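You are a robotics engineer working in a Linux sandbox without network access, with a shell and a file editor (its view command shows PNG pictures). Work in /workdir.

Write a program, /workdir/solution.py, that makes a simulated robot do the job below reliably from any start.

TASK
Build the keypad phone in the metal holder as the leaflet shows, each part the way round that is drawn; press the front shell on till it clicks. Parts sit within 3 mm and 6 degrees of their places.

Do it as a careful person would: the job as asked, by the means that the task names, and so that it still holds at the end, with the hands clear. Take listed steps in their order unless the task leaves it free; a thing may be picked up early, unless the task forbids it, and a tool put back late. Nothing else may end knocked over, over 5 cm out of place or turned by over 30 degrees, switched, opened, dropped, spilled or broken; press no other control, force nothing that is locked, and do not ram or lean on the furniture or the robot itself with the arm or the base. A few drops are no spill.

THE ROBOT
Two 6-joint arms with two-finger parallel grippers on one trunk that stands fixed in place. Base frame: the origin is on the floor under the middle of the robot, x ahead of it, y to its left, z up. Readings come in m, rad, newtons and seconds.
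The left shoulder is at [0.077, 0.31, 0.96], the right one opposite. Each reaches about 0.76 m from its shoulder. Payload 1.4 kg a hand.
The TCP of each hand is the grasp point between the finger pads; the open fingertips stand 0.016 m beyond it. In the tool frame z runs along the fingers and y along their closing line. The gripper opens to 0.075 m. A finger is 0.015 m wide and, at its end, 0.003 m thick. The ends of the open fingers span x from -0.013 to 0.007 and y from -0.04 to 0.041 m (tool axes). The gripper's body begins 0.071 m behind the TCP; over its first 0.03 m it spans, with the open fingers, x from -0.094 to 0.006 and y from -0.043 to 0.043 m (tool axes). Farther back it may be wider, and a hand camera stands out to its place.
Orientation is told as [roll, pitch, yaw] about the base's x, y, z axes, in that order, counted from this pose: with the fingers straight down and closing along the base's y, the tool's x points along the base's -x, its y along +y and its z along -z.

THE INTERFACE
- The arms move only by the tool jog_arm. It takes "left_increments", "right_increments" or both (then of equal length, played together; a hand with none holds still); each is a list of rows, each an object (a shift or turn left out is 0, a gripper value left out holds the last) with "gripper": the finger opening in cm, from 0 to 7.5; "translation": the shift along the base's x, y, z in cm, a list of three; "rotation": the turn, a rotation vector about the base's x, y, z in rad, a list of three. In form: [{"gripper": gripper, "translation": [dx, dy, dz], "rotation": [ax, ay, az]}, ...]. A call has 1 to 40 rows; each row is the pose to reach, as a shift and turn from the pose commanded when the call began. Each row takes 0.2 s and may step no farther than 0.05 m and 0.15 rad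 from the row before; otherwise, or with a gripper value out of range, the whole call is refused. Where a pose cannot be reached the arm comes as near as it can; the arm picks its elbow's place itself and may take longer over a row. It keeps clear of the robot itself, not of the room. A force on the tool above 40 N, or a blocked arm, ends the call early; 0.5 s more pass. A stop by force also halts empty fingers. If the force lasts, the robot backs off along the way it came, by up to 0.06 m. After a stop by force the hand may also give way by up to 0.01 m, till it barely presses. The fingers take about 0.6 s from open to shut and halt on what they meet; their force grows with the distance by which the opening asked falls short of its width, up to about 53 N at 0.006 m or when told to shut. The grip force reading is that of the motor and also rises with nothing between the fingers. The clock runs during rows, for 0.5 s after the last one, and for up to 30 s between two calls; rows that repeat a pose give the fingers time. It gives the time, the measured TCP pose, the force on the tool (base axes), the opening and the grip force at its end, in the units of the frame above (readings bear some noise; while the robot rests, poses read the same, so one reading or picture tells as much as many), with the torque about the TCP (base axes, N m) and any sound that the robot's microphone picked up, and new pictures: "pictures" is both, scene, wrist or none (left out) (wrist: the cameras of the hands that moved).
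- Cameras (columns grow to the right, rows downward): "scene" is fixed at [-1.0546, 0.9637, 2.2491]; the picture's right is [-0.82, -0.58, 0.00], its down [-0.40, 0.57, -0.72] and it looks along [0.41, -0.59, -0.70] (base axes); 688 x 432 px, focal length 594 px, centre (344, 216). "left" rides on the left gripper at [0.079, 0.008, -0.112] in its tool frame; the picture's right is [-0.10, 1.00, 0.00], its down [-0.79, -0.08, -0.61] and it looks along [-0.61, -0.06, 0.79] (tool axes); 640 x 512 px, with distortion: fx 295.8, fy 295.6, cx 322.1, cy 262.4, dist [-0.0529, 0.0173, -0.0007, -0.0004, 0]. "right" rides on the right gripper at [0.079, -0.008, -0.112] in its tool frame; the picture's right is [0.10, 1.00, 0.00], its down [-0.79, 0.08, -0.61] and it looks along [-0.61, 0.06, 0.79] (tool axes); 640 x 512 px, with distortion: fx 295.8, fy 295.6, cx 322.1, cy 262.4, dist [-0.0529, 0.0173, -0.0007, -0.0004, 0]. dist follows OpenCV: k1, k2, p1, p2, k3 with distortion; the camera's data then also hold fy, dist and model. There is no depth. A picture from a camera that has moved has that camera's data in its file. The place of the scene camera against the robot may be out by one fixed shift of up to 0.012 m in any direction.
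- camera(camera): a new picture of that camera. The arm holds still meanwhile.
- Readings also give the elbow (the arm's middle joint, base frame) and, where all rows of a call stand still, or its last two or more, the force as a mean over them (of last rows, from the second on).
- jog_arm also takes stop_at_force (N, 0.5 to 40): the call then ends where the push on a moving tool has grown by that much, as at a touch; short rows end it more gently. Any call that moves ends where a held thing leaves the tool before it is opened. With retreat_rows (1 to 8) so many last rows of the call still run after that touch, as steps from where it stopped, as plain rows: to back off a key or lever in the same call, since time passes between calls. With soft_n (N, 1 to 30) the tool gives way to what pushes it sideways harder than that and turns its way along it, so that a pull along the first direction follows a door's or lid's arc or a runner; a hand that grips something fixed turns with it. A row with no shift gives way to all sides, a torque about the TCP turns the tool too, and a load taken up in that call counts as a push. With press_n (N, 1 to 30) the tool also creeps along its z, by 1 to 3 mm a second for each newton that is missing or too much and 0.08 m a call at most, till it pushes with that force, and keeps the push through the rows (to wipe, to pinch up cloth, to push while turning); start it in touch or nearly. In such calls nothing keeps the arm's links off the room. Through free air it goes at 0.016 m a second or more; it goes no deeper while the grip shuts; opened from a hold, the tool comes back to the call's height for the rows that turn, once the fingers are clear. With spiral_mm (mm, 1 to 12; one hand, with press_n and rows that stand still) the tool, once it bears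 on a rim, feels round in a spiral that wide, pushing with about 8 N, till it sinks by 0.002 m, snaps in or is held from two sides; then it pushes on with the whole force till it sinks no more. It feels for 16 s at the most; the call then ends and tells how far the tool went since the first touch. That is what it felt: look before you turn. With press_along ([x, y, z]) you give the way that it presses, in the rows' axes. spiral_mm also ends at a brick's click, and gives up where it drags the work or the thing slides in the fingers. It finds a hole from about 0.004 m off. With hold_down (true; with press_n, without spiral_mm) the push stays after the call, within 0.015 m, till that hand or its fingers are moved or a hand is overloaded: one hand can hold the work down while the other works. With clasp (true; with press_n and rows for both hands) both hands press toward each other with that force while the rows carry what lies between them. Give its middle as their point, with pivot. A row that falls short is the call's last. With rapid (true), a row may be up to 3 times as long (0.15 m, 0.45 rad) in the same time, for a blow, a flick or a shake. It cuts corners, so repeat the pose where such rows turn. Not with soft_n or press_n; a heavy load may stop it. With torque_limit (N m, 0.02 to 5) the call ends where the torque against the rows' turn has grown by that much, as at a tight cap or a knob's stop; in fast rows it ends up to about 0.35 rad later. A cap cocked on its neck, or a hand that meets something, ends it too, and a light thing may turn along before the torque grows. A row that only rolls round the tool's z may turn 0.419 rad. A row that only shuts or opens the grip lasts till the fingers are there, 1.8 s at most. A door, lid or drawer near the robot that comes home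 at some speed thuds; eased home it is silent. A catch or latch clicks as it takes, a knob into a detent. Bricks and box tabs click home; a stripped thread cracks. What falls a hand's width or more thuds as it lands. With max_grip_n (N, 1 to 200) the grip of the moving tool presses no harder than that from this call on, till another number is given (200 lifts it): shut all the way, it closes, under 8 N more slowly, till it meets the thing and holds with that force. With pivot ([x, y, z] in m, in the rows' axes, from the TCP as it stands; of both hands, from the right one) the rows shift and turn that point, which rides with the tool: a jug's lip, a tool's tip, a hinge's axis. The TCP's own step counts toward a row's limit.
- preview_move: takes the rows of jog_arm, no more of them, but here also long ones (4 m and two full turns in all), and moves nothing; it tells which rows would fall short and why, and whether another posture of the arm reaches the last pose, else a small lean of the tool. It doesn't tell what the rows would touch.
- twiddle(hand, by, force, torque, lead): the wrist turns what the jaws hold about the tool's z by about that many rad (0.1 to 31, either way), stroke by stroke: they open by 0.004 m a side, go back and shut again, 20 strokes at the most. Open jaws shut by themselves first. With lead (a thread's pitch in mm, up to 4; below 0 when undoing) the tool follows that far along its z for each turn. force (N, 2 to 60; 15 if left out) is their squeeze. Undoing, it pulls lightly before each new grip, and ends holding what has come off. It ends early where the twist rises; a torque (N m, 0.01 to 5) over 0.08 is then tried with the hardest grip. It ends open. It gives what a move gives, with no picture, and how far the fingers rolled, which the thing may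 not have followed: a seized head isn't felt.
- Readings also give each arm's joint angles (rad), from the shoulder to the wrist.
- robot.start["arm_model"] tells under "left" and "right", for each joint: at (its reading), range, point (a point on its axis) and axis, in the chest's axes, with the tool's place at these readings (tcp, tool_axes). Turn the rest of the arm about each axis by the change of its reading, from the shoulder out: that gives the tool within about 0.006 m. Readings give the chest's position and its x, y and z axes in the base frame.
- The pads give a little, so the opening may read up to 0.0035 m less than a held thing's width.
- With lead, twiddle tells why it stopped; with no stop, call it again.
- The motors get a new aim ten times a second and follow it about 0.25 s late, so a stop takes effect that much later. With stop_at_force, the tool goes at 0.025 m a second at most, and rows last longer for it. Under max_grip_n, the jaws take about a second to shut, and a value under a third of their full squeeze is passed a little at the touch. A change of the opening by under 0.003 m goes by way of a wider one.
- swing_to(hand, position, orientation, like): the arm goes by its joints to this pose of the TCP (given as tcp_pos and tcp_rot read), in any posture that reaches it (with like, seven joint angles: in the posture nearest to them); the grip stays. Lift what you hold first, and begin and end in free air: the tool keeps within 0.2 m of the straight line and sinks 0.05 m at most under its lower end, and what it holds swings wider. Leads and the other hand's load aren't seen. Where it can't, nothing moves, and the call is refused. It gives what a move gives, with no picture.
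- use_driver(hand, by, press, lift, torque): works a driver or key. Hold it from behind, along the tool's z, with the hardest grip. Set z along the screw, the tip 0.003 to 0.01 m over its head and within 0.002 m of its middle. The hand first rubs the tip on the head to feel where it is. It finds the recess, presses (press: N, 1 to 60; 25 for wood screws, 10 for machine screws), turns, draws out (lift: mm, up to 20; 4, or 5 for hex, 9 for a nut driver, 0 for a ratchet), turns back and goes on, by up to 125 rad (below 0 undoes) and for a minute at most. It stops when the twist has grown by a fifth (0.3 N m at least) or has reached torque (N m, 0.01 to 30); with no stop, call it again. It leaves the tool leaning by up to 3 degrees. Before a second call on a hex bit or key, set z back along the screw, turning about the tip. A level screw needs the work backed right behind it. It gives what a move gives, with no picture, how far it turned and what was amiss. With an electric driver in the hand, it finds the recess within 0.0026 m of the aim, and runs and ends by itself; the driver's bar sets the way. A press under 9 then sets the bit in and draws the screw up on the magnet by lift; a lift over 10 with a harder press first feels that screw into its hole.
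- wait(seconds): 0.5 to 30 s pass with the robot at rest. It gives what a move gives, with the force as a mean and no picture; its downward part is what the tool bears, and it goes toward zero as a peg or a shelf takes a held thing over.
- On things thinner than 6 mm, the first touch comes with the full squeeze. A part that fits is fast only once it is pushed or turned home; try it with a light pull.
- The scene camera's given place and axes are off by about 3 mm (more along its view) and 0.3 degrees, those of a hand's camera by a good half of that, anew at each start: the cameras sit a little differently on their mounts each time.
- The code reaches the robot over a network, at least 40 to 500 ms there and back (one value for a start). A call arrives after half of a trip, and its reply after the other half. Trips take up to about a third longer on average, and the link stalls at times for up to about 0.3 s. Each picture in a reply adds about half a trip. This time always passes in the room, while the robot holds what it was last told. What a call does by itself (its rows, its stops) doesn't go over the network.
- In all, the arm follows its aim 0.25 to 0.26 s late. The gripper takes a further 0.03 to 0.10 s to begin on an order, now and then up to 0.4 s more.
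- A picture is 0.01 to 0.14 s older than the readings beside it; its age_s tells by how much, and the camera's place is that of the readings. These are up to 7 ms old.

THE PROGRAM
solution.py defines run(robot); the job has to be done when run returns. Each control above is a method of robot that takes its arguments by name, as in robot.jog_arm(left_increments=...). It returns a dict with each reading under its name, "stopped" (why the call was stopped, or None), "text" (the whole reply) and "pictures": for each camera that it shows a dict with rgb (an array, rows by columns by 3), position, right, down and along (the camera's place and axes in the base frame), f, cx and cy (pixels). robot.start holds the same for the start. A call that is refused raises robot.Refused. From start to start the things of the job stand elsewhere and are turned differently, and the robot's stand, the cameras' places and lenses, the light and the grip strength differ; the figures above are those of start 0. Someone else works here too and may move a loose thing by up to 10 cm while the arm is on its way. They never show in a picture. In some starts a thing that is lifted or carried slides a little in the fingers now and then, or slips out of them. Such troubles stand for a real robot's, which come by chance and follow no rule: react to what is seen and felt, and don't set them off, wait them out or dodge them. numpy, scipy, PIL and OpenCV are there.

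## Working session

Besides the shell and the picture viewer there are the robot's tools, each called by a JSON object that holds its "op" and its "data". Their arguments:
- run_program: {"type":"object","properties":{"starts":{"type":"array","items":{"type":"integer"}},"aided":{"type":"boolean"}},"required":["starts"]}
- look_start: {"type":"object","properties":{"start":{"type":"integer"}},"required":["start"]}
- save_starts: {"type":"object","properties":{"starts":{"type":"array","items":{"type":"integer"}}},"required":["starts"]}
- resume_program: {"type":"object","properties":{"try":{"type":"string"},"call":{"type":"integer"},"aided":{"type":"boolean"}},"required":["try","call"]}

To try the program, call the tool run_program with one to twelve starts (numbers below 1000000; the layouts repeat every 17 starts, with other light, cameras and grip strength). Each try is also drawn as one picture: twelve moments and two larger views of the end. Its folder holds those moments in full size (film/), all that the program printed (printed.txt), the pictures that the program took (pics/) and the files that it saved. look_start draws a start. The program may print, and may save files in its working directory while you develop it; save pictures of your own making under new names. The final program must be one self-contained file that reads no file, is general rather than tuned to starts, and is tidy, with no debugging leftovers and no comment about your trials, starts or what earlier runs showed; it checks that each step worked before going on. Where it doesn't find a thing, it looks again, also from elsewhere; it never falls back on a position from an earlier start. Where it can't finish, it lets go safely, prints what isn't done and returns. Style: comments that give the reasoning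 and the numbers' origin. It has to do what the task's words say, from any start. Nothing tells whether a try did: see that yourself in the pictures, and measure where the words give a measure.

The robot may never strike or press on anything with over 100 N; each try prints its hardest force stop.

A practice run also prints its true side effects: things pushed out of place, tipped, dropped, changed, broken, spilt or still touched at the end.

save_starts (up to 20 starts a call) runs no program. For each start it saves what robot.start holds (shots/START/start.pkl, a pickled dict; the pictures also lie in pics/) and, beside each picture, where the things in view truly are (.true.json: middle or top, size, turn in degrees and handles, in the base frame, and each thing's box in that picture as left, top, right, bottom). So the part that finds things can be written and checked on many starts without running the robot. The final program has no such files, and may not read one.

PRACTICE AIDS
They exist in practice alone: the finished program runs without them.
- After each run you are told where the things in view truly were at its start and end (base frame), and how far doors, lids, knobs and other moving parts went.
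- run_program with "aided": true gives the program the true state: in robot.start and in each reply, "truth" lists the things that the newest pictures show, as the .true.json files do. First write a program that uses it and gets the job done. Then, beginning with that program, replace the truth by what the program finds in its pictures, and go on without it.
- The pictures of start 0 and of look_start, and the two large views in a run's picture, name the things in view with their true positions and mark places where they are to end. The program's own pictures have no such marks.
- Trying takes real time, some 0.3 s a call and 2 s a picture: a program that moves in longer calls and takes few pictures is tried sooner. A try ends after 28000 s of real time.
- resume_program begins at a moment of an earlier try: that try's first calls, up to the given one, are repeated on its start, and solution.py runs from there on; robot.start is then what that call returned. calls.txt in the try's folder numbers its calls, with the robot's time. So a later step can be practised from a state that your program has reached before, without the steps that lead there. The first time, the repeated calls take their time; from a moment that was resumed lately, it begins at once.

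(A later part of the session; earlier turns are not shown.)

```bash
cd /workdir; cat src/g_job.py
```

```text
# --------------------------------------------------------------------------
# The job.
# --------------------------------------------------------------------------

GRIP_FORCE = 15          # N; the parts weigh a few grams
MOVED = spread(4, 1.5, 3, 7)             # how far a thing that was nudged is sought around its place
PUSH = 4.0               # commanded beyond the seat; the arm gives about 1 mm for each newton
BAR = np.array([0, -1.0, 12.8])          # on the front shell, between its windows
SLID = np.diag([2.5, 0.3, 2.5, 0.03, 0.15, 0.03]) ** 2   # how a part can slide between the pads (tool axes)


class Setback(Failure):
    """A step went wrong in a way that another try can mend."""


def lay_out():
    """The holder, the mats, and the parts in the leaflet's order."""
    fixed = (0.1, 0.05)
    holder = Thing('holder', holder_shape(), PLATE, fixed)
    rear = Part('rear shell', rear_shape(), holder, (0, 0, 0), 4,
                [(0.6,), (1.4,), (6, 53, 50, 12), (6, -53, 50, 12)], lying=(6, 10))
    board = Part('main board', board_shape(), rear, (0, 0, 8.7), 3.5, [(-3,), (0.3,)])
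    battery = Part('battery', battery_shape(), rear, (0, -24.05, 1.2), 3, [(2.9,), (3.6,)])
    torch = Part('torch', torch_shape(), rear, (0, 48.15, 1.2), 3, [(2.9,), (3.6,)])
    speaker = Part('loudspeaker', speaker_shape(), rear, (0, 14.1, 1.2), 3, [(2.9,), (3.6,)])
    motor = Part('motor', motor_shape(), rear, (9.5, 32.1, 1.2), 3, [(2.9,), (3.6,)])
    lens = Part('rear camera', lens_shape(), rear, (-9.5, 32.1, 1.2), 3, [(2.9,), (3.6,)])
    earpiece = Part('earpiece', earpiece_shape(), board, (0, 49.5, 1.25), 2, [(1.9,), (0.8,)])
    display = Part('display', display_shape(), board, (0, 20.3, 1.25), 2, [(0.8,), (1.9,)])
    keypad = Part('keypad', keypad_shape(), board, (0, -29, 1.25), 2, [(0.8,), (1.9,)])
    front = Part('front shell', front_shape(), rear, (0, 0, 4), 9, [(6,), (8.6,)], height=MAT + 2, lying=(5, 4))
    mats = []
    for name, length, homes in (
            ('left mat', 270, {rear: (50, -65), battery: (-45, -90), speaker: (-45, -10), lens: (-45, 45),
                               motor: (-45, 100), torch: (40, 60)}),
            ('right mat', 290, {board: (-50, -80), display: (45, -100), earpiece: (45, -25), keypad: (45, 55),
                                front: (-50, 75)})):
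        stands = [(*home, *(0.7 * part.shape.size[[1, 0] if part in (speaker, torch) else [0, 1]]))
                  for part, home in homes.items() if part is not front]
        mats.append(Thing(name, mat_shape(length, stands), TABLE, fixed))
        for part, home in homes.items():
            part.home = mats[-1], flat(*home, (MAT if part is front else STAND) - TABLE)
    crosswise = [flat(yaw=side * angle * DEGREE) for side in (-1, 1) for angle in (90, 78, 102, 66, 114)]
    rear.rests = [(holder, turn) for turn in crosswise]
    for part, stand in ((battery, battery), (display, display), (front, board), (board, board), (keypad, keypad)):
        part.rests = [(stand.home[0], stand.home[1] @ turn) for turn in crosswise]
    return holder, mats, [rear, battery, torch, speaker, motor, lens, board, earpiece, display, keypad, front]


class Job:
    def __init__(self, robot):
        self.robot = robot
        self.holder, self.mats, self.parts = lay_out()
        self.rear, self.motor, self.front = (self.parts[k] for k in (0, 4, -1))
        # Large things are sought first: they explain edges that small ones might be taken for.
        by_size = sorted(self.parts, key=lambda part: -norm(part.shape.size))
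        self.world = World(robot, [self.holder] + by_size[:3] + self.mats + by_size[3:])
        self.planner = Planner(self.world, self.is_clear)
        self.busy = list(self.world.arms)        # the arms that are not parked
        self.hold = self.taken_from = None       # the last part's move, and where the part lay
        self.is_firm = False                     # whether it is still held as it was taken

    def park(self, arm):
        arm.go(hand_pose(280, -430 * arm.chain.mirror, 920), look=False)
        self.busy.remove(arm)

    def make_way(self, arm):
        for other in [other for other in self.busy if other is not arm]:
            self.park(other)

    def is_clear(self, arm, goal):
        self.make_way(arm)
        return arm.is_clear(goal)

    def go(self, arm, goal, opening=None):
        """Moves one arm, with the other out of its way, and looks."""
        self.make_way(arm)
        self.busy = [arm]
        arm.go(goal, opening)
        self.look(arm)
        self.note('go', twist(inv(arm.tool()[0]) @ goal)[:3] @ goal[:3, :3].T * -1)  #D

    def note(self, *words):  #D
        np.set_printoptions(precision=2, suppress=True, linewidth=200)  #D
        print(f'[{self.robot.n} {self.world.arm.reply["time"]:.0f}s {self.world.arm.side[0]}]', *words, '|', ' '.join(f'{t.name[:6]}:{t.fit.share:.2f}/{t.fit.cost:.0f}' for t in self.world.things if t.fit))  #D
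#D
    def look(self, arm):
        self.world.look(arm)
        if arm.opening > 8 and not any(part.hand is arm for part in self.parts):
            self.world.calibrate()

    # ---- finding ----

    def reach(self, point, tip, arm=None):
        """An arm and a pose, as upright as may be, that bring a point of the tool to a point in the room."""
        arms = [arm] if arm else sorted(self.world.arms, key=lambda arm: norm(point[:2] - arm.chain.points[0, :2]))
        for arm, lean in itertools.product(arms, LEANS):
            outward = point[:2] - arm.chain.points[0, :2]
            goal = hand_pose(*point, 0.6 * math.atan2(outward[1], outward[0]), lean) @ inv(flat(*tip))
            joints = arm.chain.inverse(goal)
            if arm.chain.slack(joints) > 0.1 and joints[2] > 0.6 and self.is_clear(arm, goal):
                return arm, goal
        return None, None

    def view(self, point, distance, arm=None, ahead=0):
        """Looks at a point along the fingers, or with the hand so far ahead of it; False if no arm gets there."""
        arm, goal = self.reach(point, (ahead, 0, distance), arm)
        if arm:
            self.go(arm, goal, 75)
        return arm is not None

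    def is_free(self, thing, pose):
        """Whether a thing that is sought can lie at a pose."""
        if thing in self.mats:
            return self.holder.known and (pose[1, 3] > self.world.pose(self.holder)[1, 3]) == (thing is self.mats[0])
        return not any(norm((self.world.pose(other) - pose)[:2, 3]) < 5 for other in self.parts
                       if other.known and other.fit and norm(other.shape.size) < 30)

    def notice(self):
        """Seeks all that is still unknown in the newest picture."""
        for thing in self.world.things:
            if not thing.known and self.world.seek(thing, functools.partial(self.is_free, thing)):
                self.note('found', thing.name, self.world.pose(thing)[:3, 3], round(yaw_of(self.world.pose(thing)) / DEGREE, 1), round(tilt_of(self.world.pose(thing)) / DEGREE, 1), thing.fit.shares)  #D
                if thing in self.mats and self.world.pose(thing)[0, 1] < 0:
                    self.world.turn(thing, math.pi)

    def find(self, thing, around):
        """Looks over the bench, outward from a point, from high up and then from nearer."""
        grid = [np.array([x, y, STAND]) for x in (270, 380, 490, 590) for y in range(-280, 321, 150)]
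        grid.sort(key=lambda point: norm(point - around))
        views = [(around, 130), (around, 65)] + [(point, 130) for point in grid[:4]]
        views += [(point, 65) for point in grid[:6]] + [(point, 110) for point in grid[4:]]
        for point, distance in views:
            if not thing.known and self.view(point, distance):
                self.notice()
        if not thing.known:
            raise Failure(f'the {thing.name} is nowhere to be seen')

    def survey(self):
        """Each arm learns its errors at the holder, then looks over its mat."""
        self.find(self.holder, np.array([430, 30, STAND]))
        for arm in sorted(self.world.arms, key=lambda arm: arm not in self.busy):
            for ahead, aside in ((0, 0), (-70, 140), (50, 140)):
                if self.view(self.world.pose(self.holder)[:3, 3] + [ahead, -aside * arm.chain.mirror, 0], 130, arm):
                    self.notice()

    # ---- moving a part ----

    def lying(self, part):
        """A loose part's pose. A tilt within the fit's errors is taken for none."""
        pose = self.world.pose(part)
        return levelled(pose) if tilt_of(pose) < 3 * DEGREE else pose

    def confirm(self, part):
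        """Makes sure that the newest picture shows a loose part where it is thought to be."""
        if not part.fit and not self.world.track(part, MOVED):
            part.known = False
            self.notice()
            raise Setback(f'the {part.name} is not where it was')

    def confirm_held(self, part):
        """Makes sure that the part is in the hand, and measures it anew if it has slid."""
        if part.hand.opening < 0.5 * min(part.shape.size[:2]):
            raise Setback(f'the {part.name} has slipped out')
        share = part.fit.share if part.fit and part.fit.cost < 14 else 0
        into_part = adjoint(inv(part.estimate.value))
        # It counts as slid only if it fits clearly better elsewhere.
        if share < 0.8 and self.world.track(part, into_part @ SLID @ into_part.T, max(0.62, share + 0.18)):
            slide = twist(self.hold.grip.pose @ part.estimate.value)
            # Of a small part the picture cannot tell whether it slid toward the camera.
            self.is_firm = norm(part.shape.size) > 30 and norm(slide[:3]) < 4 and norm(slide[3:]) < 8 * DEGREE
            self.note('slid', slide, share, self.is_firm)  #D
        if not part.fit:
            raise Setback(f'the {part.name} is not to be seen in the fingers')

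    def pick(self, part, move):
        arm, grip, world = move.arm, move.grip, self.world
        opening = min(75, grip.width + 2 * move.gaps[0])
        planned = self.lying(part)
        self.go(arm, raised(planned @ grip.pose, 50), max(opening, 40))
        self.confirm(part)
        if np.abs(mapped(planned, part.shape.corners) - mapped(self.lying(part), part.shape.corners)).max() > 8:
            raise Setback(f'the {part.name} has moved')

        def approach(height):
            """Gives how far the fingertips end from the grip: along the pads, across them, and up."""
            self.go(arm, raised(self.lying(part) @ grip.pose, height), opening)
            self.confirm(part)
            goal = self.lying(part) @ grip.pose
            miss = mapped(arm.tool()[0], FINGERTIP) - mapped(goal, FINGERTIP)
            return np.abs(miss @ flat(yaw=yaw_of(goal))[:3, :3])

        hover = part.shape.size[2] - grip.tip + 3 + 60 * tilt_of(self.lying(part))
        approach(hover + 6)
        for _ in range(4):
            miss = approach(hover)
            self.note('hover', miss)  #D
            if miss[0] < 2.5 and miss[1] < 0.5 * move.gaps[0]:
                break
        for attempt in range(7):
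            miss = approach(0)
            self.note('down', miss)  #D
            if (miss < np.array([1.3, 1.0, 0.5]) * (1 + 0.15 * attempt)).all():
                break
        else:
            raise Setback(f'the fingers do not get down around the {part.name}')
        arm.grip(0, relief=0.5, max_grip_n=GRIP_FORCE)
        self.hold, self.is_firm, self.taken_from = move, True, self.lying(part)
        world.hand_over(part, arm)
        self.note('shut', round(arm.opening, 2), grip.width, arm.reply[arm.side + '_finger_force'])  #D
        if not grip.width - 4.5 < arm.opening < grip.width + 2.5:
            self.release(part, 4)
            raise Setback(f'the fingers did not close on the {part.name}')
        world.centre(part, grip.pose)
        before = part.estimate.value  #D
        arm.follow(arm.rise(22), look=True)
        self.look(arm)
        self.confirm_held(part)
        self.note('lifted', round(arm.opening, 2), twist(inv(grip.pose) @ inv(part.estimate.value)), twist(inv(before) @ part.estimate.value))  #D

    def offsets(self, part, base, place):
        """Where the corners of the part's underside are, from their places."""
        corners = part.shape.corners
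        return mapped(inv(self.world.pose(base) @ place) @ self.world.pose(part), corners) - corners

    def miss(self, part, move):
        """How far the held part's worst corner is aside of its place, and how high the part is."""
        self.confirm_held(part)
        if move.seating and not self.is_firm:
            raise Setback(f'the {part.name} has slid in the fingers')
        offsets = self.offsets(part, move.base, move.place)
        self.note('at', offsets.mean(0), norm(offsets[:, :2], axis=1).max().round(2), np.sqrt(np.diag(self.world.kalman.doubt(self.world.relative(self.world.locate(move.base), part)[1]))[:3]), move.arm.reply[move.arm.side + '_ft_force'])  #D
        return norm(offsets[:, :2], axis=1).max(), offsets[:, 2].mean()

    def carry(self, part, move, height):
        """Brings the held part to a height over its place."""
        self.go(move.arm, raised(self.world.pose(move.base) @ move.place @ inv(part.estimate.value), height))
        return self.miss(part, move)

    def lay_down(self, part, move):
        """Sets the held part down on a stand."""
        self.carry(part, move, 15)
        for attempt in range(8):
            aside, height = self.carry(part, move, 3)
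            # A stand is 0.7 times as wide as its part.
            tolerance = (0.15 + 0.01 * attempt) * min(*part.shape.size[:2], 15) + 0.3
            if aside < tolerance:
                move.arm.sink(height + PUSH)
                self.look(move.arm)
                self.confirm_held(part)
                # The touch tells its height, and with that its distance from the camera.
                self.world.pin(part, move.base, move.place, spread(50, 0.3, 50, 50))
                if self.miss(part, move)[0] < 1.3 * tolerance:
                    return self.release(part, move.gaps[1])
        raise Setback(f'the {part.name} does not come down on its stand')

    def insert(self, part, move):
        """Sets the held part into its seat. Each try begins above the guides."""
        arm, world = move.arm, self.world

        def is_down(limit):
            world.kalman.loosen(move.base.estimate, spread(0.08, 0.01, 0.01, 0.05))     # it has play too
            self.look(arm)
            if part is self.front and self.has_clicked():
                return True
            aside, height = self.miss(part, move)
            return height < limit and aside < 1

        hover = part.entry + 1.5
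        self.carry(part, move, hover + 16)
        self.carry(part, move, hover + 4)
        for attempt in range(12):
            aside, height = self.carry(part, move, hover)
            if aside > 0.6 + 0.06 * attempt:
                continue
            arm.sink(height + (2 * PUSH if part is self.front else PUSH))
            self.note('sunk')  #D
            if is_down(1.0):
                break
            offset = world.pose(move.base)[:3, :3] @ move.place[:3, :3] @ self.offsets(part, move.base, move.place).mean(0)
            if norm(offset[:2]) < 1.8:
                arm.rub(-np.r_[offset[:2], 2])
                self.note('rubbed')  #D
                # Below the chamfer, what holds it up is the fingertips: it will drop the rest.
                if is_down(np.clip(part.entry - 1.3, 1, 3)):
                    break
        else:
            raise Setback(f'the {part.name} does not go into its place')
        self.release(part, move.gaps[1])

    def release(self, part, gap):
        """Opens the fingers by a gap and draws them straight up."""
        arm = part.hand
        self.world.hand_over(part, None)
        arm.grip(arm.opening + 0.5 + 2 * gap)        # the pads had given by 0.5 mm
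        self.world.kalman.loosen(part.estimate, spread(0.5, 0.6, 2, 1.5))
        arm.follow(arm.rise(25), look=True)
        self.look(arm)

    def seat_near(self, part):
        """Of the seats that are the same to a part, the one it is nearest to; and its corners' offsets."""
        return min(((seat, self.offsets(part, part.parent, seat)) for seat in part.seats), key=lambda pair: norm(pair[1]))

    def check_seat(self, part):
        """Looks at a part that was put in from more nearly above: one view cannot tell high from near."""
        world = self.world
        self.view(world.pose(part)[:3, 3], 45, world.arm, ahead=30)
        self.confirm(part)
        seat, offsets = self.seat_near(part)
        self.note('SEAT', part.name, offsets.mean(0), norm(offsets[:, :2], axis=1).max().round(2), offsets[:, 2])  #D
        # The front shell may still ride on its catches.
        if norm(offsets[:, :2], axis=1).max() > 1.3 or offsets[:, 2].max() > (3.5 if part is self.front else 1.25):
            return False
        # From here on it is a landmark for its base, within the pocket's play.
        size = norm(part.shape.size[:2])
        world.kalman.loosen(part.estimate, spread(0.1, 0.2, 20 / size, 10 / size))
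        world.pin(part, part.parent, seat, spread(0.3, 2 if part is self.front else 0.2, 15 / size, 40 / size))
        return True

    def way_back(self, part):
        """The move that lays the held part down again: where it lay, or from the phone onto its stand."""
        arm, grip, gap = self.hold.arm, self.hold.grip, self.hold.gaps[0]
        place = inv(self.world.pose(self.holder)) @ self.taken_from
        moves = [Move(arm, grip, (gap, gap), self.holder, place, False, math.inf)]
        mat, home = part.home
        if mat.known and part is not self.rear and (np.abs(place[:2, 3]) < self.rear.shape.size[:2] / 2).all():
            for quarter in range(4):
                turned = home @ flat(yaw=quarter * math.pi / 2)
                moves += self.planner.moves(part, self.taken_from, {(arm, grip): (0, gap)}, mat, turned, False)
        return min(moves, key=lambda move: move.cost)

    def recover(self, part):
        """After a setback: what is still held is laid down again, and the hand goes up."""
        arm = part.hand or self.world.arm
        if part.hand and arm.opening > 0.5 * min(part.shape.size[:2]):
            back = self.way_back(part)
            try:
                return self.lay_down(part, back)
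            except (Setback, Stopped):
                # Sight has failed; the tool goes to where it would be with the part as it was taken.
                for height in (15, 5, 1) if arm.opening > 0.5 * min(part.shape.size[:2]) else ():
                    self.go(arm, raised(self.world.pose(back.base) @ back.place @ back.grip.pose, height))
        if part.hand:
            self.release(part, 2.5)
        else:
            arm.follow(arm.rise(25), look=True)
            self.look(arm)

    def advance(self, part):
        """Takes a part one move further: onto a stand for a new grip, or into its seat."""
        mat, home = part.home
        if part is self.motor and mat.known:         # it is round, but laid out square to its mat
            self.world.turn(part, yaw_of(inv(self.world.pose(part)) @ self.world.pose(mat)))
        move = self.planner.plan(part, self.lying(part))
        if move is None:
            part.known = False
            raise Setback(f'no grip on the {part.name} takes it to its seat')
        self.note('PLAN', part.name, move.arm.side, 'lean', round(move.grip.lean / DEGREE), 'tip', move.grip.tip, 'width', move.grip.width, 'gaps', move.gaps, 'to', move.base.name, round(yaw_of(move.place) / DEGREE), 'yaw', round(move.arm.chain.heading(self.lying(part) @ move.grip.pose)[1] / DEGREE), 'cost', round(move.cost, 1))  #D
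        move.grip.cost += 0.7        # should this fail, other grips get their turn
        self.pick(part, move)
        if not self.is_firm:
            raise Setback(f'the {part.name} has slid in the fingers')
        if move.seating:
            self.insert(part, move)
        else:
            self.lay_down(part, move)

    def has_clicked(self):
        return any(arm.clicked for arm in self.world.arms)

    def install(self, part):
        for arm in self.world.arms:
            arm.clicked = False
        for _ in range(14):
            try:
                mat, home = part.home
                self.find(part, self.world.pose(part)[:3, 3] if part.estimate.value[2, 3] else
                          (self.world.pose(mat) @ home)[:3, 3])
                if np.abs(self.seat_near(part)[1]).max() < 4:
                    # A front shell that has clicked must not be lifted: the whole phone would come along.
                    if self.check_seat(part) or (part is self.front and self.has_clicked()):
                        part.installed = True
                        return
                    print(f'Trying again: the {part.name} is not down in its seat.')
                self.advance(part)
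            except (Setback, Stopped) as setback:
                print(f'Trying again: {setback}.')
                self.setbacks = getattr(self, 'setbacks', 0) + 1  #D
                if self.setbacks > LIMIT: raise Failure('too many setbacks')  #D
                self.recover(part)
        raise Failure(f'the {part.name} could not be fitted')

    def snap(self):
        """Unless it clicked when it was pushed on, presses the front shell with the shut fingertips."""
        world, front = self.world, self.front
        if self.has_clicked():
            return
        arm, goal = self.reach(mapped(world.pose(front), BAR), FINGERTIP)
        if arm is None:
            raise Failure('the front shell is out of reach')
        hold = inv(world.pose(front)) @ goal
        for depth in (12, 22, 32):       # each mm gives 0.5 to 1 N
            for height in (25, 8, 3, 3, 3, 3):
                self.go(arm, raised(world.pose(front) @ hold, height), 0)
                self.confirm(front)
                miss = mapped(inv(world.pose(front)) @ arm.tool()[0], FINGERTIP) - BAR
                self.note('over', miss)  #D
                if height == 3 and norm(miss[:2]) < 2:
                    break
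            arm.sink(miss[2] + depth)
            self.note('PRESS', depth, arm.clicked, arm.reply[arm.side + '_ft_force'], mapped(inv(world.pose(front)) @ arm.tool()[0], FINGERTIP) - BAR)  #D
            world.kalman.loosen(front.estimate, spread(0.3, 1.5, 1, 0.3))
            arm.follow(arm.rise(25), look=True)
            self.look(arm)
            self.note('after', twist(inv(world.pose(front.parent) @ front.seats[0]) @ world.pose(front)))  #D
            if self.has_clicked():
                return
        raise Failure('the front shell does not click')

    def withdraw(self):
        """Lays down what is still held and takes the hands away."""
        steps = [functools.partial(self.recover, part) for part in self.parts if part.hand]
        for step in steps + [functools.partial(self.park, arm) for arm in self.busy]:
            try:
                step()
            except (Failure, self.robot.Refused) as failure:
                print(f'While withdrawing: {failure}.')


def run(robot):
    job = Job(robot)
    job = restore(job)  #D
    if job.holder.known: job.survey = lambda: None  #D
    try:
        job.survey()
        for part in job.parts:
            if part.installed: continue  #D
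            checkpoint(job, part.name)  #D
            job.install(part)
        checkpoint(job, 'press')  #D
        job.snap()
        print('The phone is built, and its front shell has clicked on.')
    except (Failure, robot.Refused) as failure:
        undone = [f'fitting the {part.name}' for part in job.parts if not part.installed]
        print(f'Giving up: {failure}. Not done: {", ".join(undone + ["pressing the front shell on"])}.')
    finally:
        job.withdraw()
```

```bash
cd /workdir; cat src/a_geometry.py src/b_shapes.py
```

```text
"""Assemble the keypad phone in its holder.

The arms are read to a few millimetres and degrees, but the pockets leave 0.3 mm
of play and about 1 mm of chamfer. So every part is steered by sight: edge models
of all things are fitted to the hand cameras' pictures, one Kalman filter holds
the things' poses together with the arms' errors, and each approach is repeated
until the picture shows that it is right. Lengths are in mm, angles in rad.
"""
import functools
import itertools
import math

import cv2
import numpy as np
from scipy.spatial import ConvexHull
from scipy.spatial.transform import Rotation

inv = np.linalg.inv
norm = np.linalg.norm
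DEGREE = math.pi / 180


class Failure(Exception):
    """A step could not be done."""


# --------------------------------------------------------------------------
# Poses are 4 x 4 matrices. A small change of one is a twist (shift, turn) in
# its own axes.
# --------------------------------------------------------------------------

def motion(change):
    pose = np.eye(4)
    pose[:3, :3] = cv2.Rodrigues(np.array(change[3:], float))[0]
    pose[:3, 3] = change[:3]
    return pose


def twist(pose):
    return np.r_[pose[:3, 3], Rotation.from_matrix(pose[:3, :3]).as_rotvec()]


def flat(x=0.0, y=0.0, z=0.0, yaw=0.0):
    return motion([x, y, z, 0, 0, yaw])


def yaw_of(pose):
    return math.atan2(pose[1, 0], pose[0, 0])


def tilt_of(pose):
    return math.acos(min(1.0, pose[2, 2]))


def levelled(pose):
    return flat(*pose[:3, 3], yaw_of(pose))


def raised(pose, height):
    return flat(z=height) @ pose


def mapped(pose, points):
    return points @ pose[:3, :3].T + pose[:3, 3]


def adjoint(pose):
    """Takes twists from the axes of the pose into the axes it is given in."""
    turn = pose[:3, :3]
    return np.block([[turn, np.cross(pose[:3, 3], turn.T).T], [np.zeros((3, 3)), turn]])


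def spread(across, up, tilt, yaw):
    """Covariance of a pose from standard deviations in mm and degrees."""
    return np.diag(np.r_[across, across, up, np.array([tilt, tilt, yaw]) * DEGREE] ** 2)


def rectangle(x, y, width, length, radius=0.0):
    """Outline with rounded corners, anticlockwise from the lower right."""
    points = []
    for k, (sx, sy) in enumerate(((1, -1), (1, 1), (-1, 1), (-1, -1))):
        for angle in (np.linspace(0, 90, 5 if radius else 1) + 90 * (k - 1)) * DEGREE:
            points.append((x + sx * (width / 2 - radius) + radius * math.cos(angle),
                           y + sy * (length / 2 - radius) + radius * math.sin(angle)))
    return np.array(points)


def circle(x, y, radius, sides):
    """Polygon whose sides touch the circle."""
    angles = np.arange(sides) * 2 * math.pi / sides
    return [x, y] + radius / math.cos(math.pi / sides) * np.c_[np.cos(angles), np.sin(angles)]


def convex(points):
    """A convex solid, as rows (normal, offset) that are negative inside."""
    return np.unique(ConvexHull(points).equations.round(6), axis=0)


def prism(outline, bottom, top):
    return convex([(*point, z) for point in outline for z in (bottom, top)])


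def hidden(solids, eye, points, margin):
    """Which points lie behind one of the solids, grown by the margin."""
    result = np.zeros(len(points), bool)
    for solid in solids:
        closing = (points - eye) @ solid[:, :3].T
        closing[closing == 0] = 1e-9
        crossing = (margin - solid[:, 3] - solid[:, :3] @ eye) / closing
        enters = np.where(closing < 0, crossing, 0).max(1)
        leaves = np.where(closing > 0, crossing, 1).min(1)
        result |= enters < np.minimum(leaves, 1)
    return result


# --------------------------------------------------------------------------
# The things. Sizes were measured in close pictures from many sides. Each has
# its origin in the middle of its underside, with y toward the phone's top.
# --------------------------------------------------------------------------

TABLE = 740.0            # heights in the base frame: the bench,
MAT = TABLE + 4          # the grey mats on it,
PLATE = TABLE + 10       # the holder's plate
STAND = MAT + 8          # and the narrow stands that the parts lie on

# An edge is known by the mix of log(R, G, B) that is greater on its inner side.
# Logarithms make this independent of brightness and colour cast.
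CUES = {
    'red': (1, -1, 0), 'green': (-1, 1, 0), 'blue': (-1, 0, 1), 'yellow': (.5, .5, -1),
    'light': (.33, .33, .33), 'dark': (-.33, -.33, -.33), 'metal': (-1, -.5, 1.5),
    'mat': (-1, -.6, .8), 'navy': (-1, -.4, .7), 'lit red': (2, 0, 0), 'shaded red': (-2, 0, 0),
}
# Where a side wall faces the camera its foot is the edge that shows; where it
# faces away, its top. Printed marks show from everywhere.
MARK, TOP, FOOT = range(3)


class Shape:
    """Points along a thing's edges, and the solids that it fills."""

    def __init__(self, width, length, height, turns=1, pitch=2.0):
        self.size = np.array([width, length, height])
        self.turns = turns       # how many ways round it looks the same
        self.pitch = pitch
        self.rows, self.groups, self.solids, self.screens = [], [], [], []

    def line(self, start, end, outward, cue, kind, group):
        start, way = np.array(start, float), np.subtract(end, start)
        length = norm(way)
        if group not in self.groups:
            self.groups.append(group)
        count = max(1, round((length - 1) / self.pitch))
        inset = min(0.7, length / 2)         # corners are blurred
        for along in inset + (length - 2 * inset) * (np.arange(count) + 0.5) / count:
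            self.rows.append(np.r_[start + way * along / length, way / length, outward,
                                   CUES[cue], kind, self.groups.index(group)])

    def ring(self, outline, z, cue, kind, group, hole=False, skip=None):
        for k, (a, b) in enumerate(zip(outline, np.roll(outline, -1, 0))):
            if k != skip:
                outward = np.array([b[1] - a[1], a[0] - b[0], 0]) / norm(b - a)
                self.line((*a, z), (*b, z), -outward if hole else outward, cue, kind, group)

    def block(self, outline, bottom, top, cue, foot=True):
        self.ring(outline, top, cue, TOP, 'outline')
        if foot:
            self.ring(outline, bottom, cue, FOOT, 'outline')
        self.solids.append(prism(outline, bottom, top))

    def finish(self):
        rows = np.array(self.rows)
        self.points, self.tangents, self.outward, self.cues = np.split(rows[:, :12], 4, axis=1)
        self.kind, self.group = rows[:, 12:].T.astype(int)
        self.corners = np.c_[rectangle(0, 0, *self.size[:2]), np.zeros(4)]
        return self

    def facing(self, eye):
        """Which edge points the thing itself lets an eye see."""
        rays = eye - self.points
        front = (rays * self.outward).sum(1) > 0
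        shown = (self.kind == MARK) | (front == (self.kind == FOOT))
        steep = rays[:, 2] > 0.2 * norm(rays, axis=1)
        return shown & steep & ~hidden(self.screens, eye, self.points, -0.25)


QUADRANTS = list(itertools.product((-1, 1), repeat=2))


def holder_shape():
    shape = Shape(86, 158, 4)        # its origin lies in the top of the plate
    shape.block(rectangle(0, 0, 85.9, 158.1, 5), -10, 0, 'metal', foot=False)
    shape.ring(rectangle(0, -73.15, 52, 6), 0, 'yellow', MARK, 'strip')
    for sx, sy in QUADRANTS:
        shape.ring(circle(sx * 37.05, sy * 73.1, 3.5, 12), 0.3, 'dark', MARK, 'screws')
        shape.solids.append(prism(rectangle(sx * 28, sy * 56, 3, 14), 0, 4))
        shape.solids.append(prism(rectangle(sx * 18, sy * 63, 19, 3), 0, 4))
    return shape.finish()


def mat_shape(length, stands):
    """A mat with its stands (x, y, width, length); its y points away from the robot."""
    shape = Shape(170, length, 4, turns=2, pitch=6.0)
    for s in (-1, 1):
        x, y = s * 85, s * length / 2
        shape.line((x, 6 - length / 2, 3.75), (x, length / 2 - 6, 3.75), (s, 0, 0), 'mat', TOP, 'sides')
        shape.line((-79, y, 3.75), (79, y, 3.75), (0, s, 0), 'mat', TOP, 'ends')
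    shape.solids = [prism(rectangle(0, 0, 170, length), 0, 3.75)]
    shape.solids += [prism(rectangle(*stand), 3.75, STAND - TABLE) for stand in stands]
    return shape.finish()


def rear_shape():
    shape = Shape(52, 122, 3.5)      # height of the rim; the corner posts stand higher
    for s in (-1, 1):
        for z, kind, side, end in ((3.5, TOP, 46, 13), (0, FOOT, 56, 21)):
            shape.line((s * 26.15, -side, z), (s * 26.15, side, z), (s, 0, 0), 'red', kind, 'outline')
            shape.line((-end, s * 61.1, z), (end, s * 61.1, z), (0, s, 0), 'red', kind, 'outline')
        shape.line((s * 22.6, -46, 3.5), (s * 22.6, 46, 3.5), (-s, 0, 0), 'lit red', MARK, 'rim')
        shape.line((-13, s * 57.75, 3.5), (13, s * 57.75, 3.5), (0, -s, 0), 'lit red', MARK, 'rim')
    for pocket in ((0, 14.1, 24.6, 13.6), (-9.5, 32.1, 12.6, 12.6), (9.5, 32.1, 12.6, 12.6),
                   (0, 48.15, 16.6, 8.6)):
        shape.ring(rectangle(*pocket), 1.2, 'shaded red', FOOT, 'pockets', hole=True)
    shape.screens = [prism(rectangle(sx * 20, sy * 54, 10, 13), 3.5, 12) for sx, sy in QUADRANTS]
    shape.solids = shape.screens + [prism(rectangle(0, 0, 52, 122), 0, 3.7)]
    return shape.finish()


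def front_shape():
    shape = Shape(52, 122, 12.8)
    shape.block(rectangle(0, 0, 51.9, 121.9, 4), 0, 12.8, 'red')
    shape.ring(rectangle(0, 22.15, 31.9, 34.8), 12.8, 'red', TOP, 'screen window', hole=True)
    shape.ring(rectangle(0, -29.1, 34.3, 44.2), 12.8, 'red', TOP, 'key window', hole=True)
    shape.ring(rectangle(0, 49.45, 12.1, 1.9), 12.8, 'red', MARK, 'slot', hole=True)
    return shape.finish()


def board_shape():
    shape = Shape(40.7, 110.6, 1.25)
    for z, kind in ((1.25, TOP), (0, FOOT)):     # the stretches that are free of guides
        for s in (-1, 1):
            for a, b in ((-42, -17), (8, 31)):
                shape.line((s * 20.35, a, z), (s * 20.35, b, z), (s, 0, 0), 'green', kind, 'outline')
            shape.line((s * 11, 55.3, z), (s * 19, 55.3, z), (0, 1, 0), 'green', kind, 'outline')
        shape.line((-7, -55.3, z), (7, -55.3, z), (0, -1, 0), 'green', kind, 'outline')
    shape.ring(rectangle(0, 21.1, 26.2, 30.25), 1.25, 'green', MARK, 'shield', hole=True)
    for column, row in itertools.product((-1, 0, 1), range(6)):
        shape.ring(circle(10.9 * column, -9.36 - 7.51 * row, 2.2, 6), 1.25, 'red', MARK, 'dots')
    shape.solids = [prism(rectangle(0, 0, 40.7, 110.6), 0, 1.25),
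                    prism(rectangle(0, 49.5, 16, 9), 1.25, 2.8)]
    return shape.finish()


def battery_shape():
    shape = Shape(36, 52, 6.7)
    shape.ring(rectangle(0, -2.7, 36.15, 47), 6.7, 'blue', TOP, 'outline', skip=1)
    shape.ring(rectangle(0, 0, 36.15, 52.4), 0, 'blue', FOOT, 'outline')
    shape.line((-18, 20.8, 6.7), (18, 20.8, 6.7), (0, 1, 0), 'blue', MARK, 'strip')
    shape.ring(rectangle(0, 23.5, 36.15, 5.4), 6.7, 'light', MARK, 'strip', skip=3)
    for x in (4.03, 9.06, 14.09):
        shape.ring(rectangle(x, 23.6, 3.2, 3.5), 6.7, 'yellow', MARK, 'strip')
    shape.solids = [prism(rectangle(0, 0, 36, 52), 0, 6.7)]
    return shape.finish()


def display_shape():
    shape = Shape(34.7, 43, 4.5)
    shape.block(rectangle(0, 0, 34.7, 43), 0, 4.5, 'light', foot=False)
    shape.ring(rectangle(0, 2.45, 32, 35.5), 4.5, 'dark', MARK, 'screen')
    shape.ring(rectangle(0, -19.13, 22.1, 4.75), 4.5, 'yellow', MARK, 'flex')
    return shape.finish()


def keypad_shape():
    shape = Shape(36, 46, 4.2)       # height of the base; the keys stand on it
    shape.block(rectangle(0, 0, 36.05, 46.15, 2), 0, 4.2, 'light', foot=False)
    for column, row in itertools.product((-1, 0, 1), range(4)):
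        shape.ring(rectangle(10.93 * column, 7.52 * row - 18, 9.95, 6.4), 7.2, 'light', TOP, 'keys')
    shape.ring(rectangle(-10.55, 14.25, 10.85, 12.7), 7.2, 'green', MARK, 'green key')
    shape.ring(rectangle(10.55, 14.25, 10.85, 12.7), 7.2, 'red', MARK, 'red key')
    shape.screens = [prism(rectangle(0, -0.45, 31.8, 41.5), 4.2, 7.2)]
    shape.solids += shape.screens
    return shape.finish()


def small_shape(size, radius, turns, cue, marks, mark_cue, hole=False):
    """Its edges are rounded, so its outline lies 0.2 mm within its size."""
    shape = Shape(*size, turns=turns, pitch=1.2)
    shape.block(rectangle(0, 0, size[0] - 0.4, size[1] - 0.4, radius), 0.2, size[2] - 0.2, cue)
    for outline in marks:
        shape.ring(outline, size[2] + 0.1, mark_cue, MARK, 'mark', hole)
    return shape.finish()


def speaker_shape():
    return small_shape((24, 13, 6.8), 2.5, 2, 'dark', [rectangle(0, 0, 18.7, 8.3, 4)], 'light')


def torch_shape():
    lamps = [rectangle(x, 0, 4.95, 4.95) for x in (-4, 4)]
    return small_shape((16.2, 8.3, 6.7), 0, 2, 'light', lamps, 'yellow')


def lens_shape():
    return small_shape((12, 12, 6.8), 0, 4, 'yellow', [rectangle(0, 0, 7.05, 7.05)], 'yellow', True)


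def motor_shape():
    shape = Shape(12, 12, 6.8, turns=4)          # its side is a mirror and shows no edge
    shape.ring(circle(0, 0, 5.7, 24), 6.6, 'light', MARK, 'outline')
    shape.ring(circle(0, 0, 3.5, 20), 6.9, 'navy', MARK, 'mark')
    shape.solids = [prism(circle(0, 0, 6, 12), 0, 6.8)]
    return shape.finish()


def earpiece_shape():
    return small_shape((14, 7, 4.8), 0, 2, 'yellow', [rectangle(0, 0, 9, 3.05)], 'yellow', True)


# A finger is a blade. Its edge on the camera's side runs along the tool's z to
# this corner; its flat end is 13 mm wide and 2.7 mm thick, and from there it
# widens by 0.7 and thickens by 0.16 mm for each mm (fitted to its silhouette).
# It touches a floor 1.3 mm sooner than the silhouette says.
FINGERTIP = np.array([7.0, 0.0, 17.3])
FINGER_POINTS = np.array([(x, y, FINGERTIP[2] - back) for back in (0, 2, 4, 7, 11, 16, 24, 34)
                          for x in np.linspace(7, -6 - 0.7 * back, 8)
                          for y in (0, 2.7 + 0.16 * back)])


def fingers_shape(opening):
    shape = Shape(13, opening, 0, pitch=1.5)
    tip, back = (7, 0, 16), (7, 2.68, 16)
    bend, root, heel = (7.6, 7.12, -11.66), (8.13, 12.05, -25), (-6, 0, 16)
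    for s in (-1, 1):
        for a, b, outward in ((tip, back, (0, 0, 1)), (back, bend, (0, s, 0)),
                              (bend, root, (0, s, 0)), (tip, heel, (0, -s, 0))):
            ends = [(x, s * (opening / 2 + y), z) for x, y, z in (a, b)]
            shape.line(*ends, outward, 'dark', MARK, 'outline')
    return shape.finish()


def gripper_solids(opening):
    """What the fingers and their body hide from the hand's camera."""
    blade = [(7, 0, 16), (-6, 0, 16), (7, 3, 16), (-6, 3, 16)]
    blade += [(x, y, -71) for x in (9, -72) for y in (0, 27)]
    solids = [convex([(x, s * (opening / 2 + y), z) for x, y, z in blade]) for s in (-1, 1)]
    return solids + [convex(list(itertools.product((8, -100), (-62, 62), (-62, -110))))]
```

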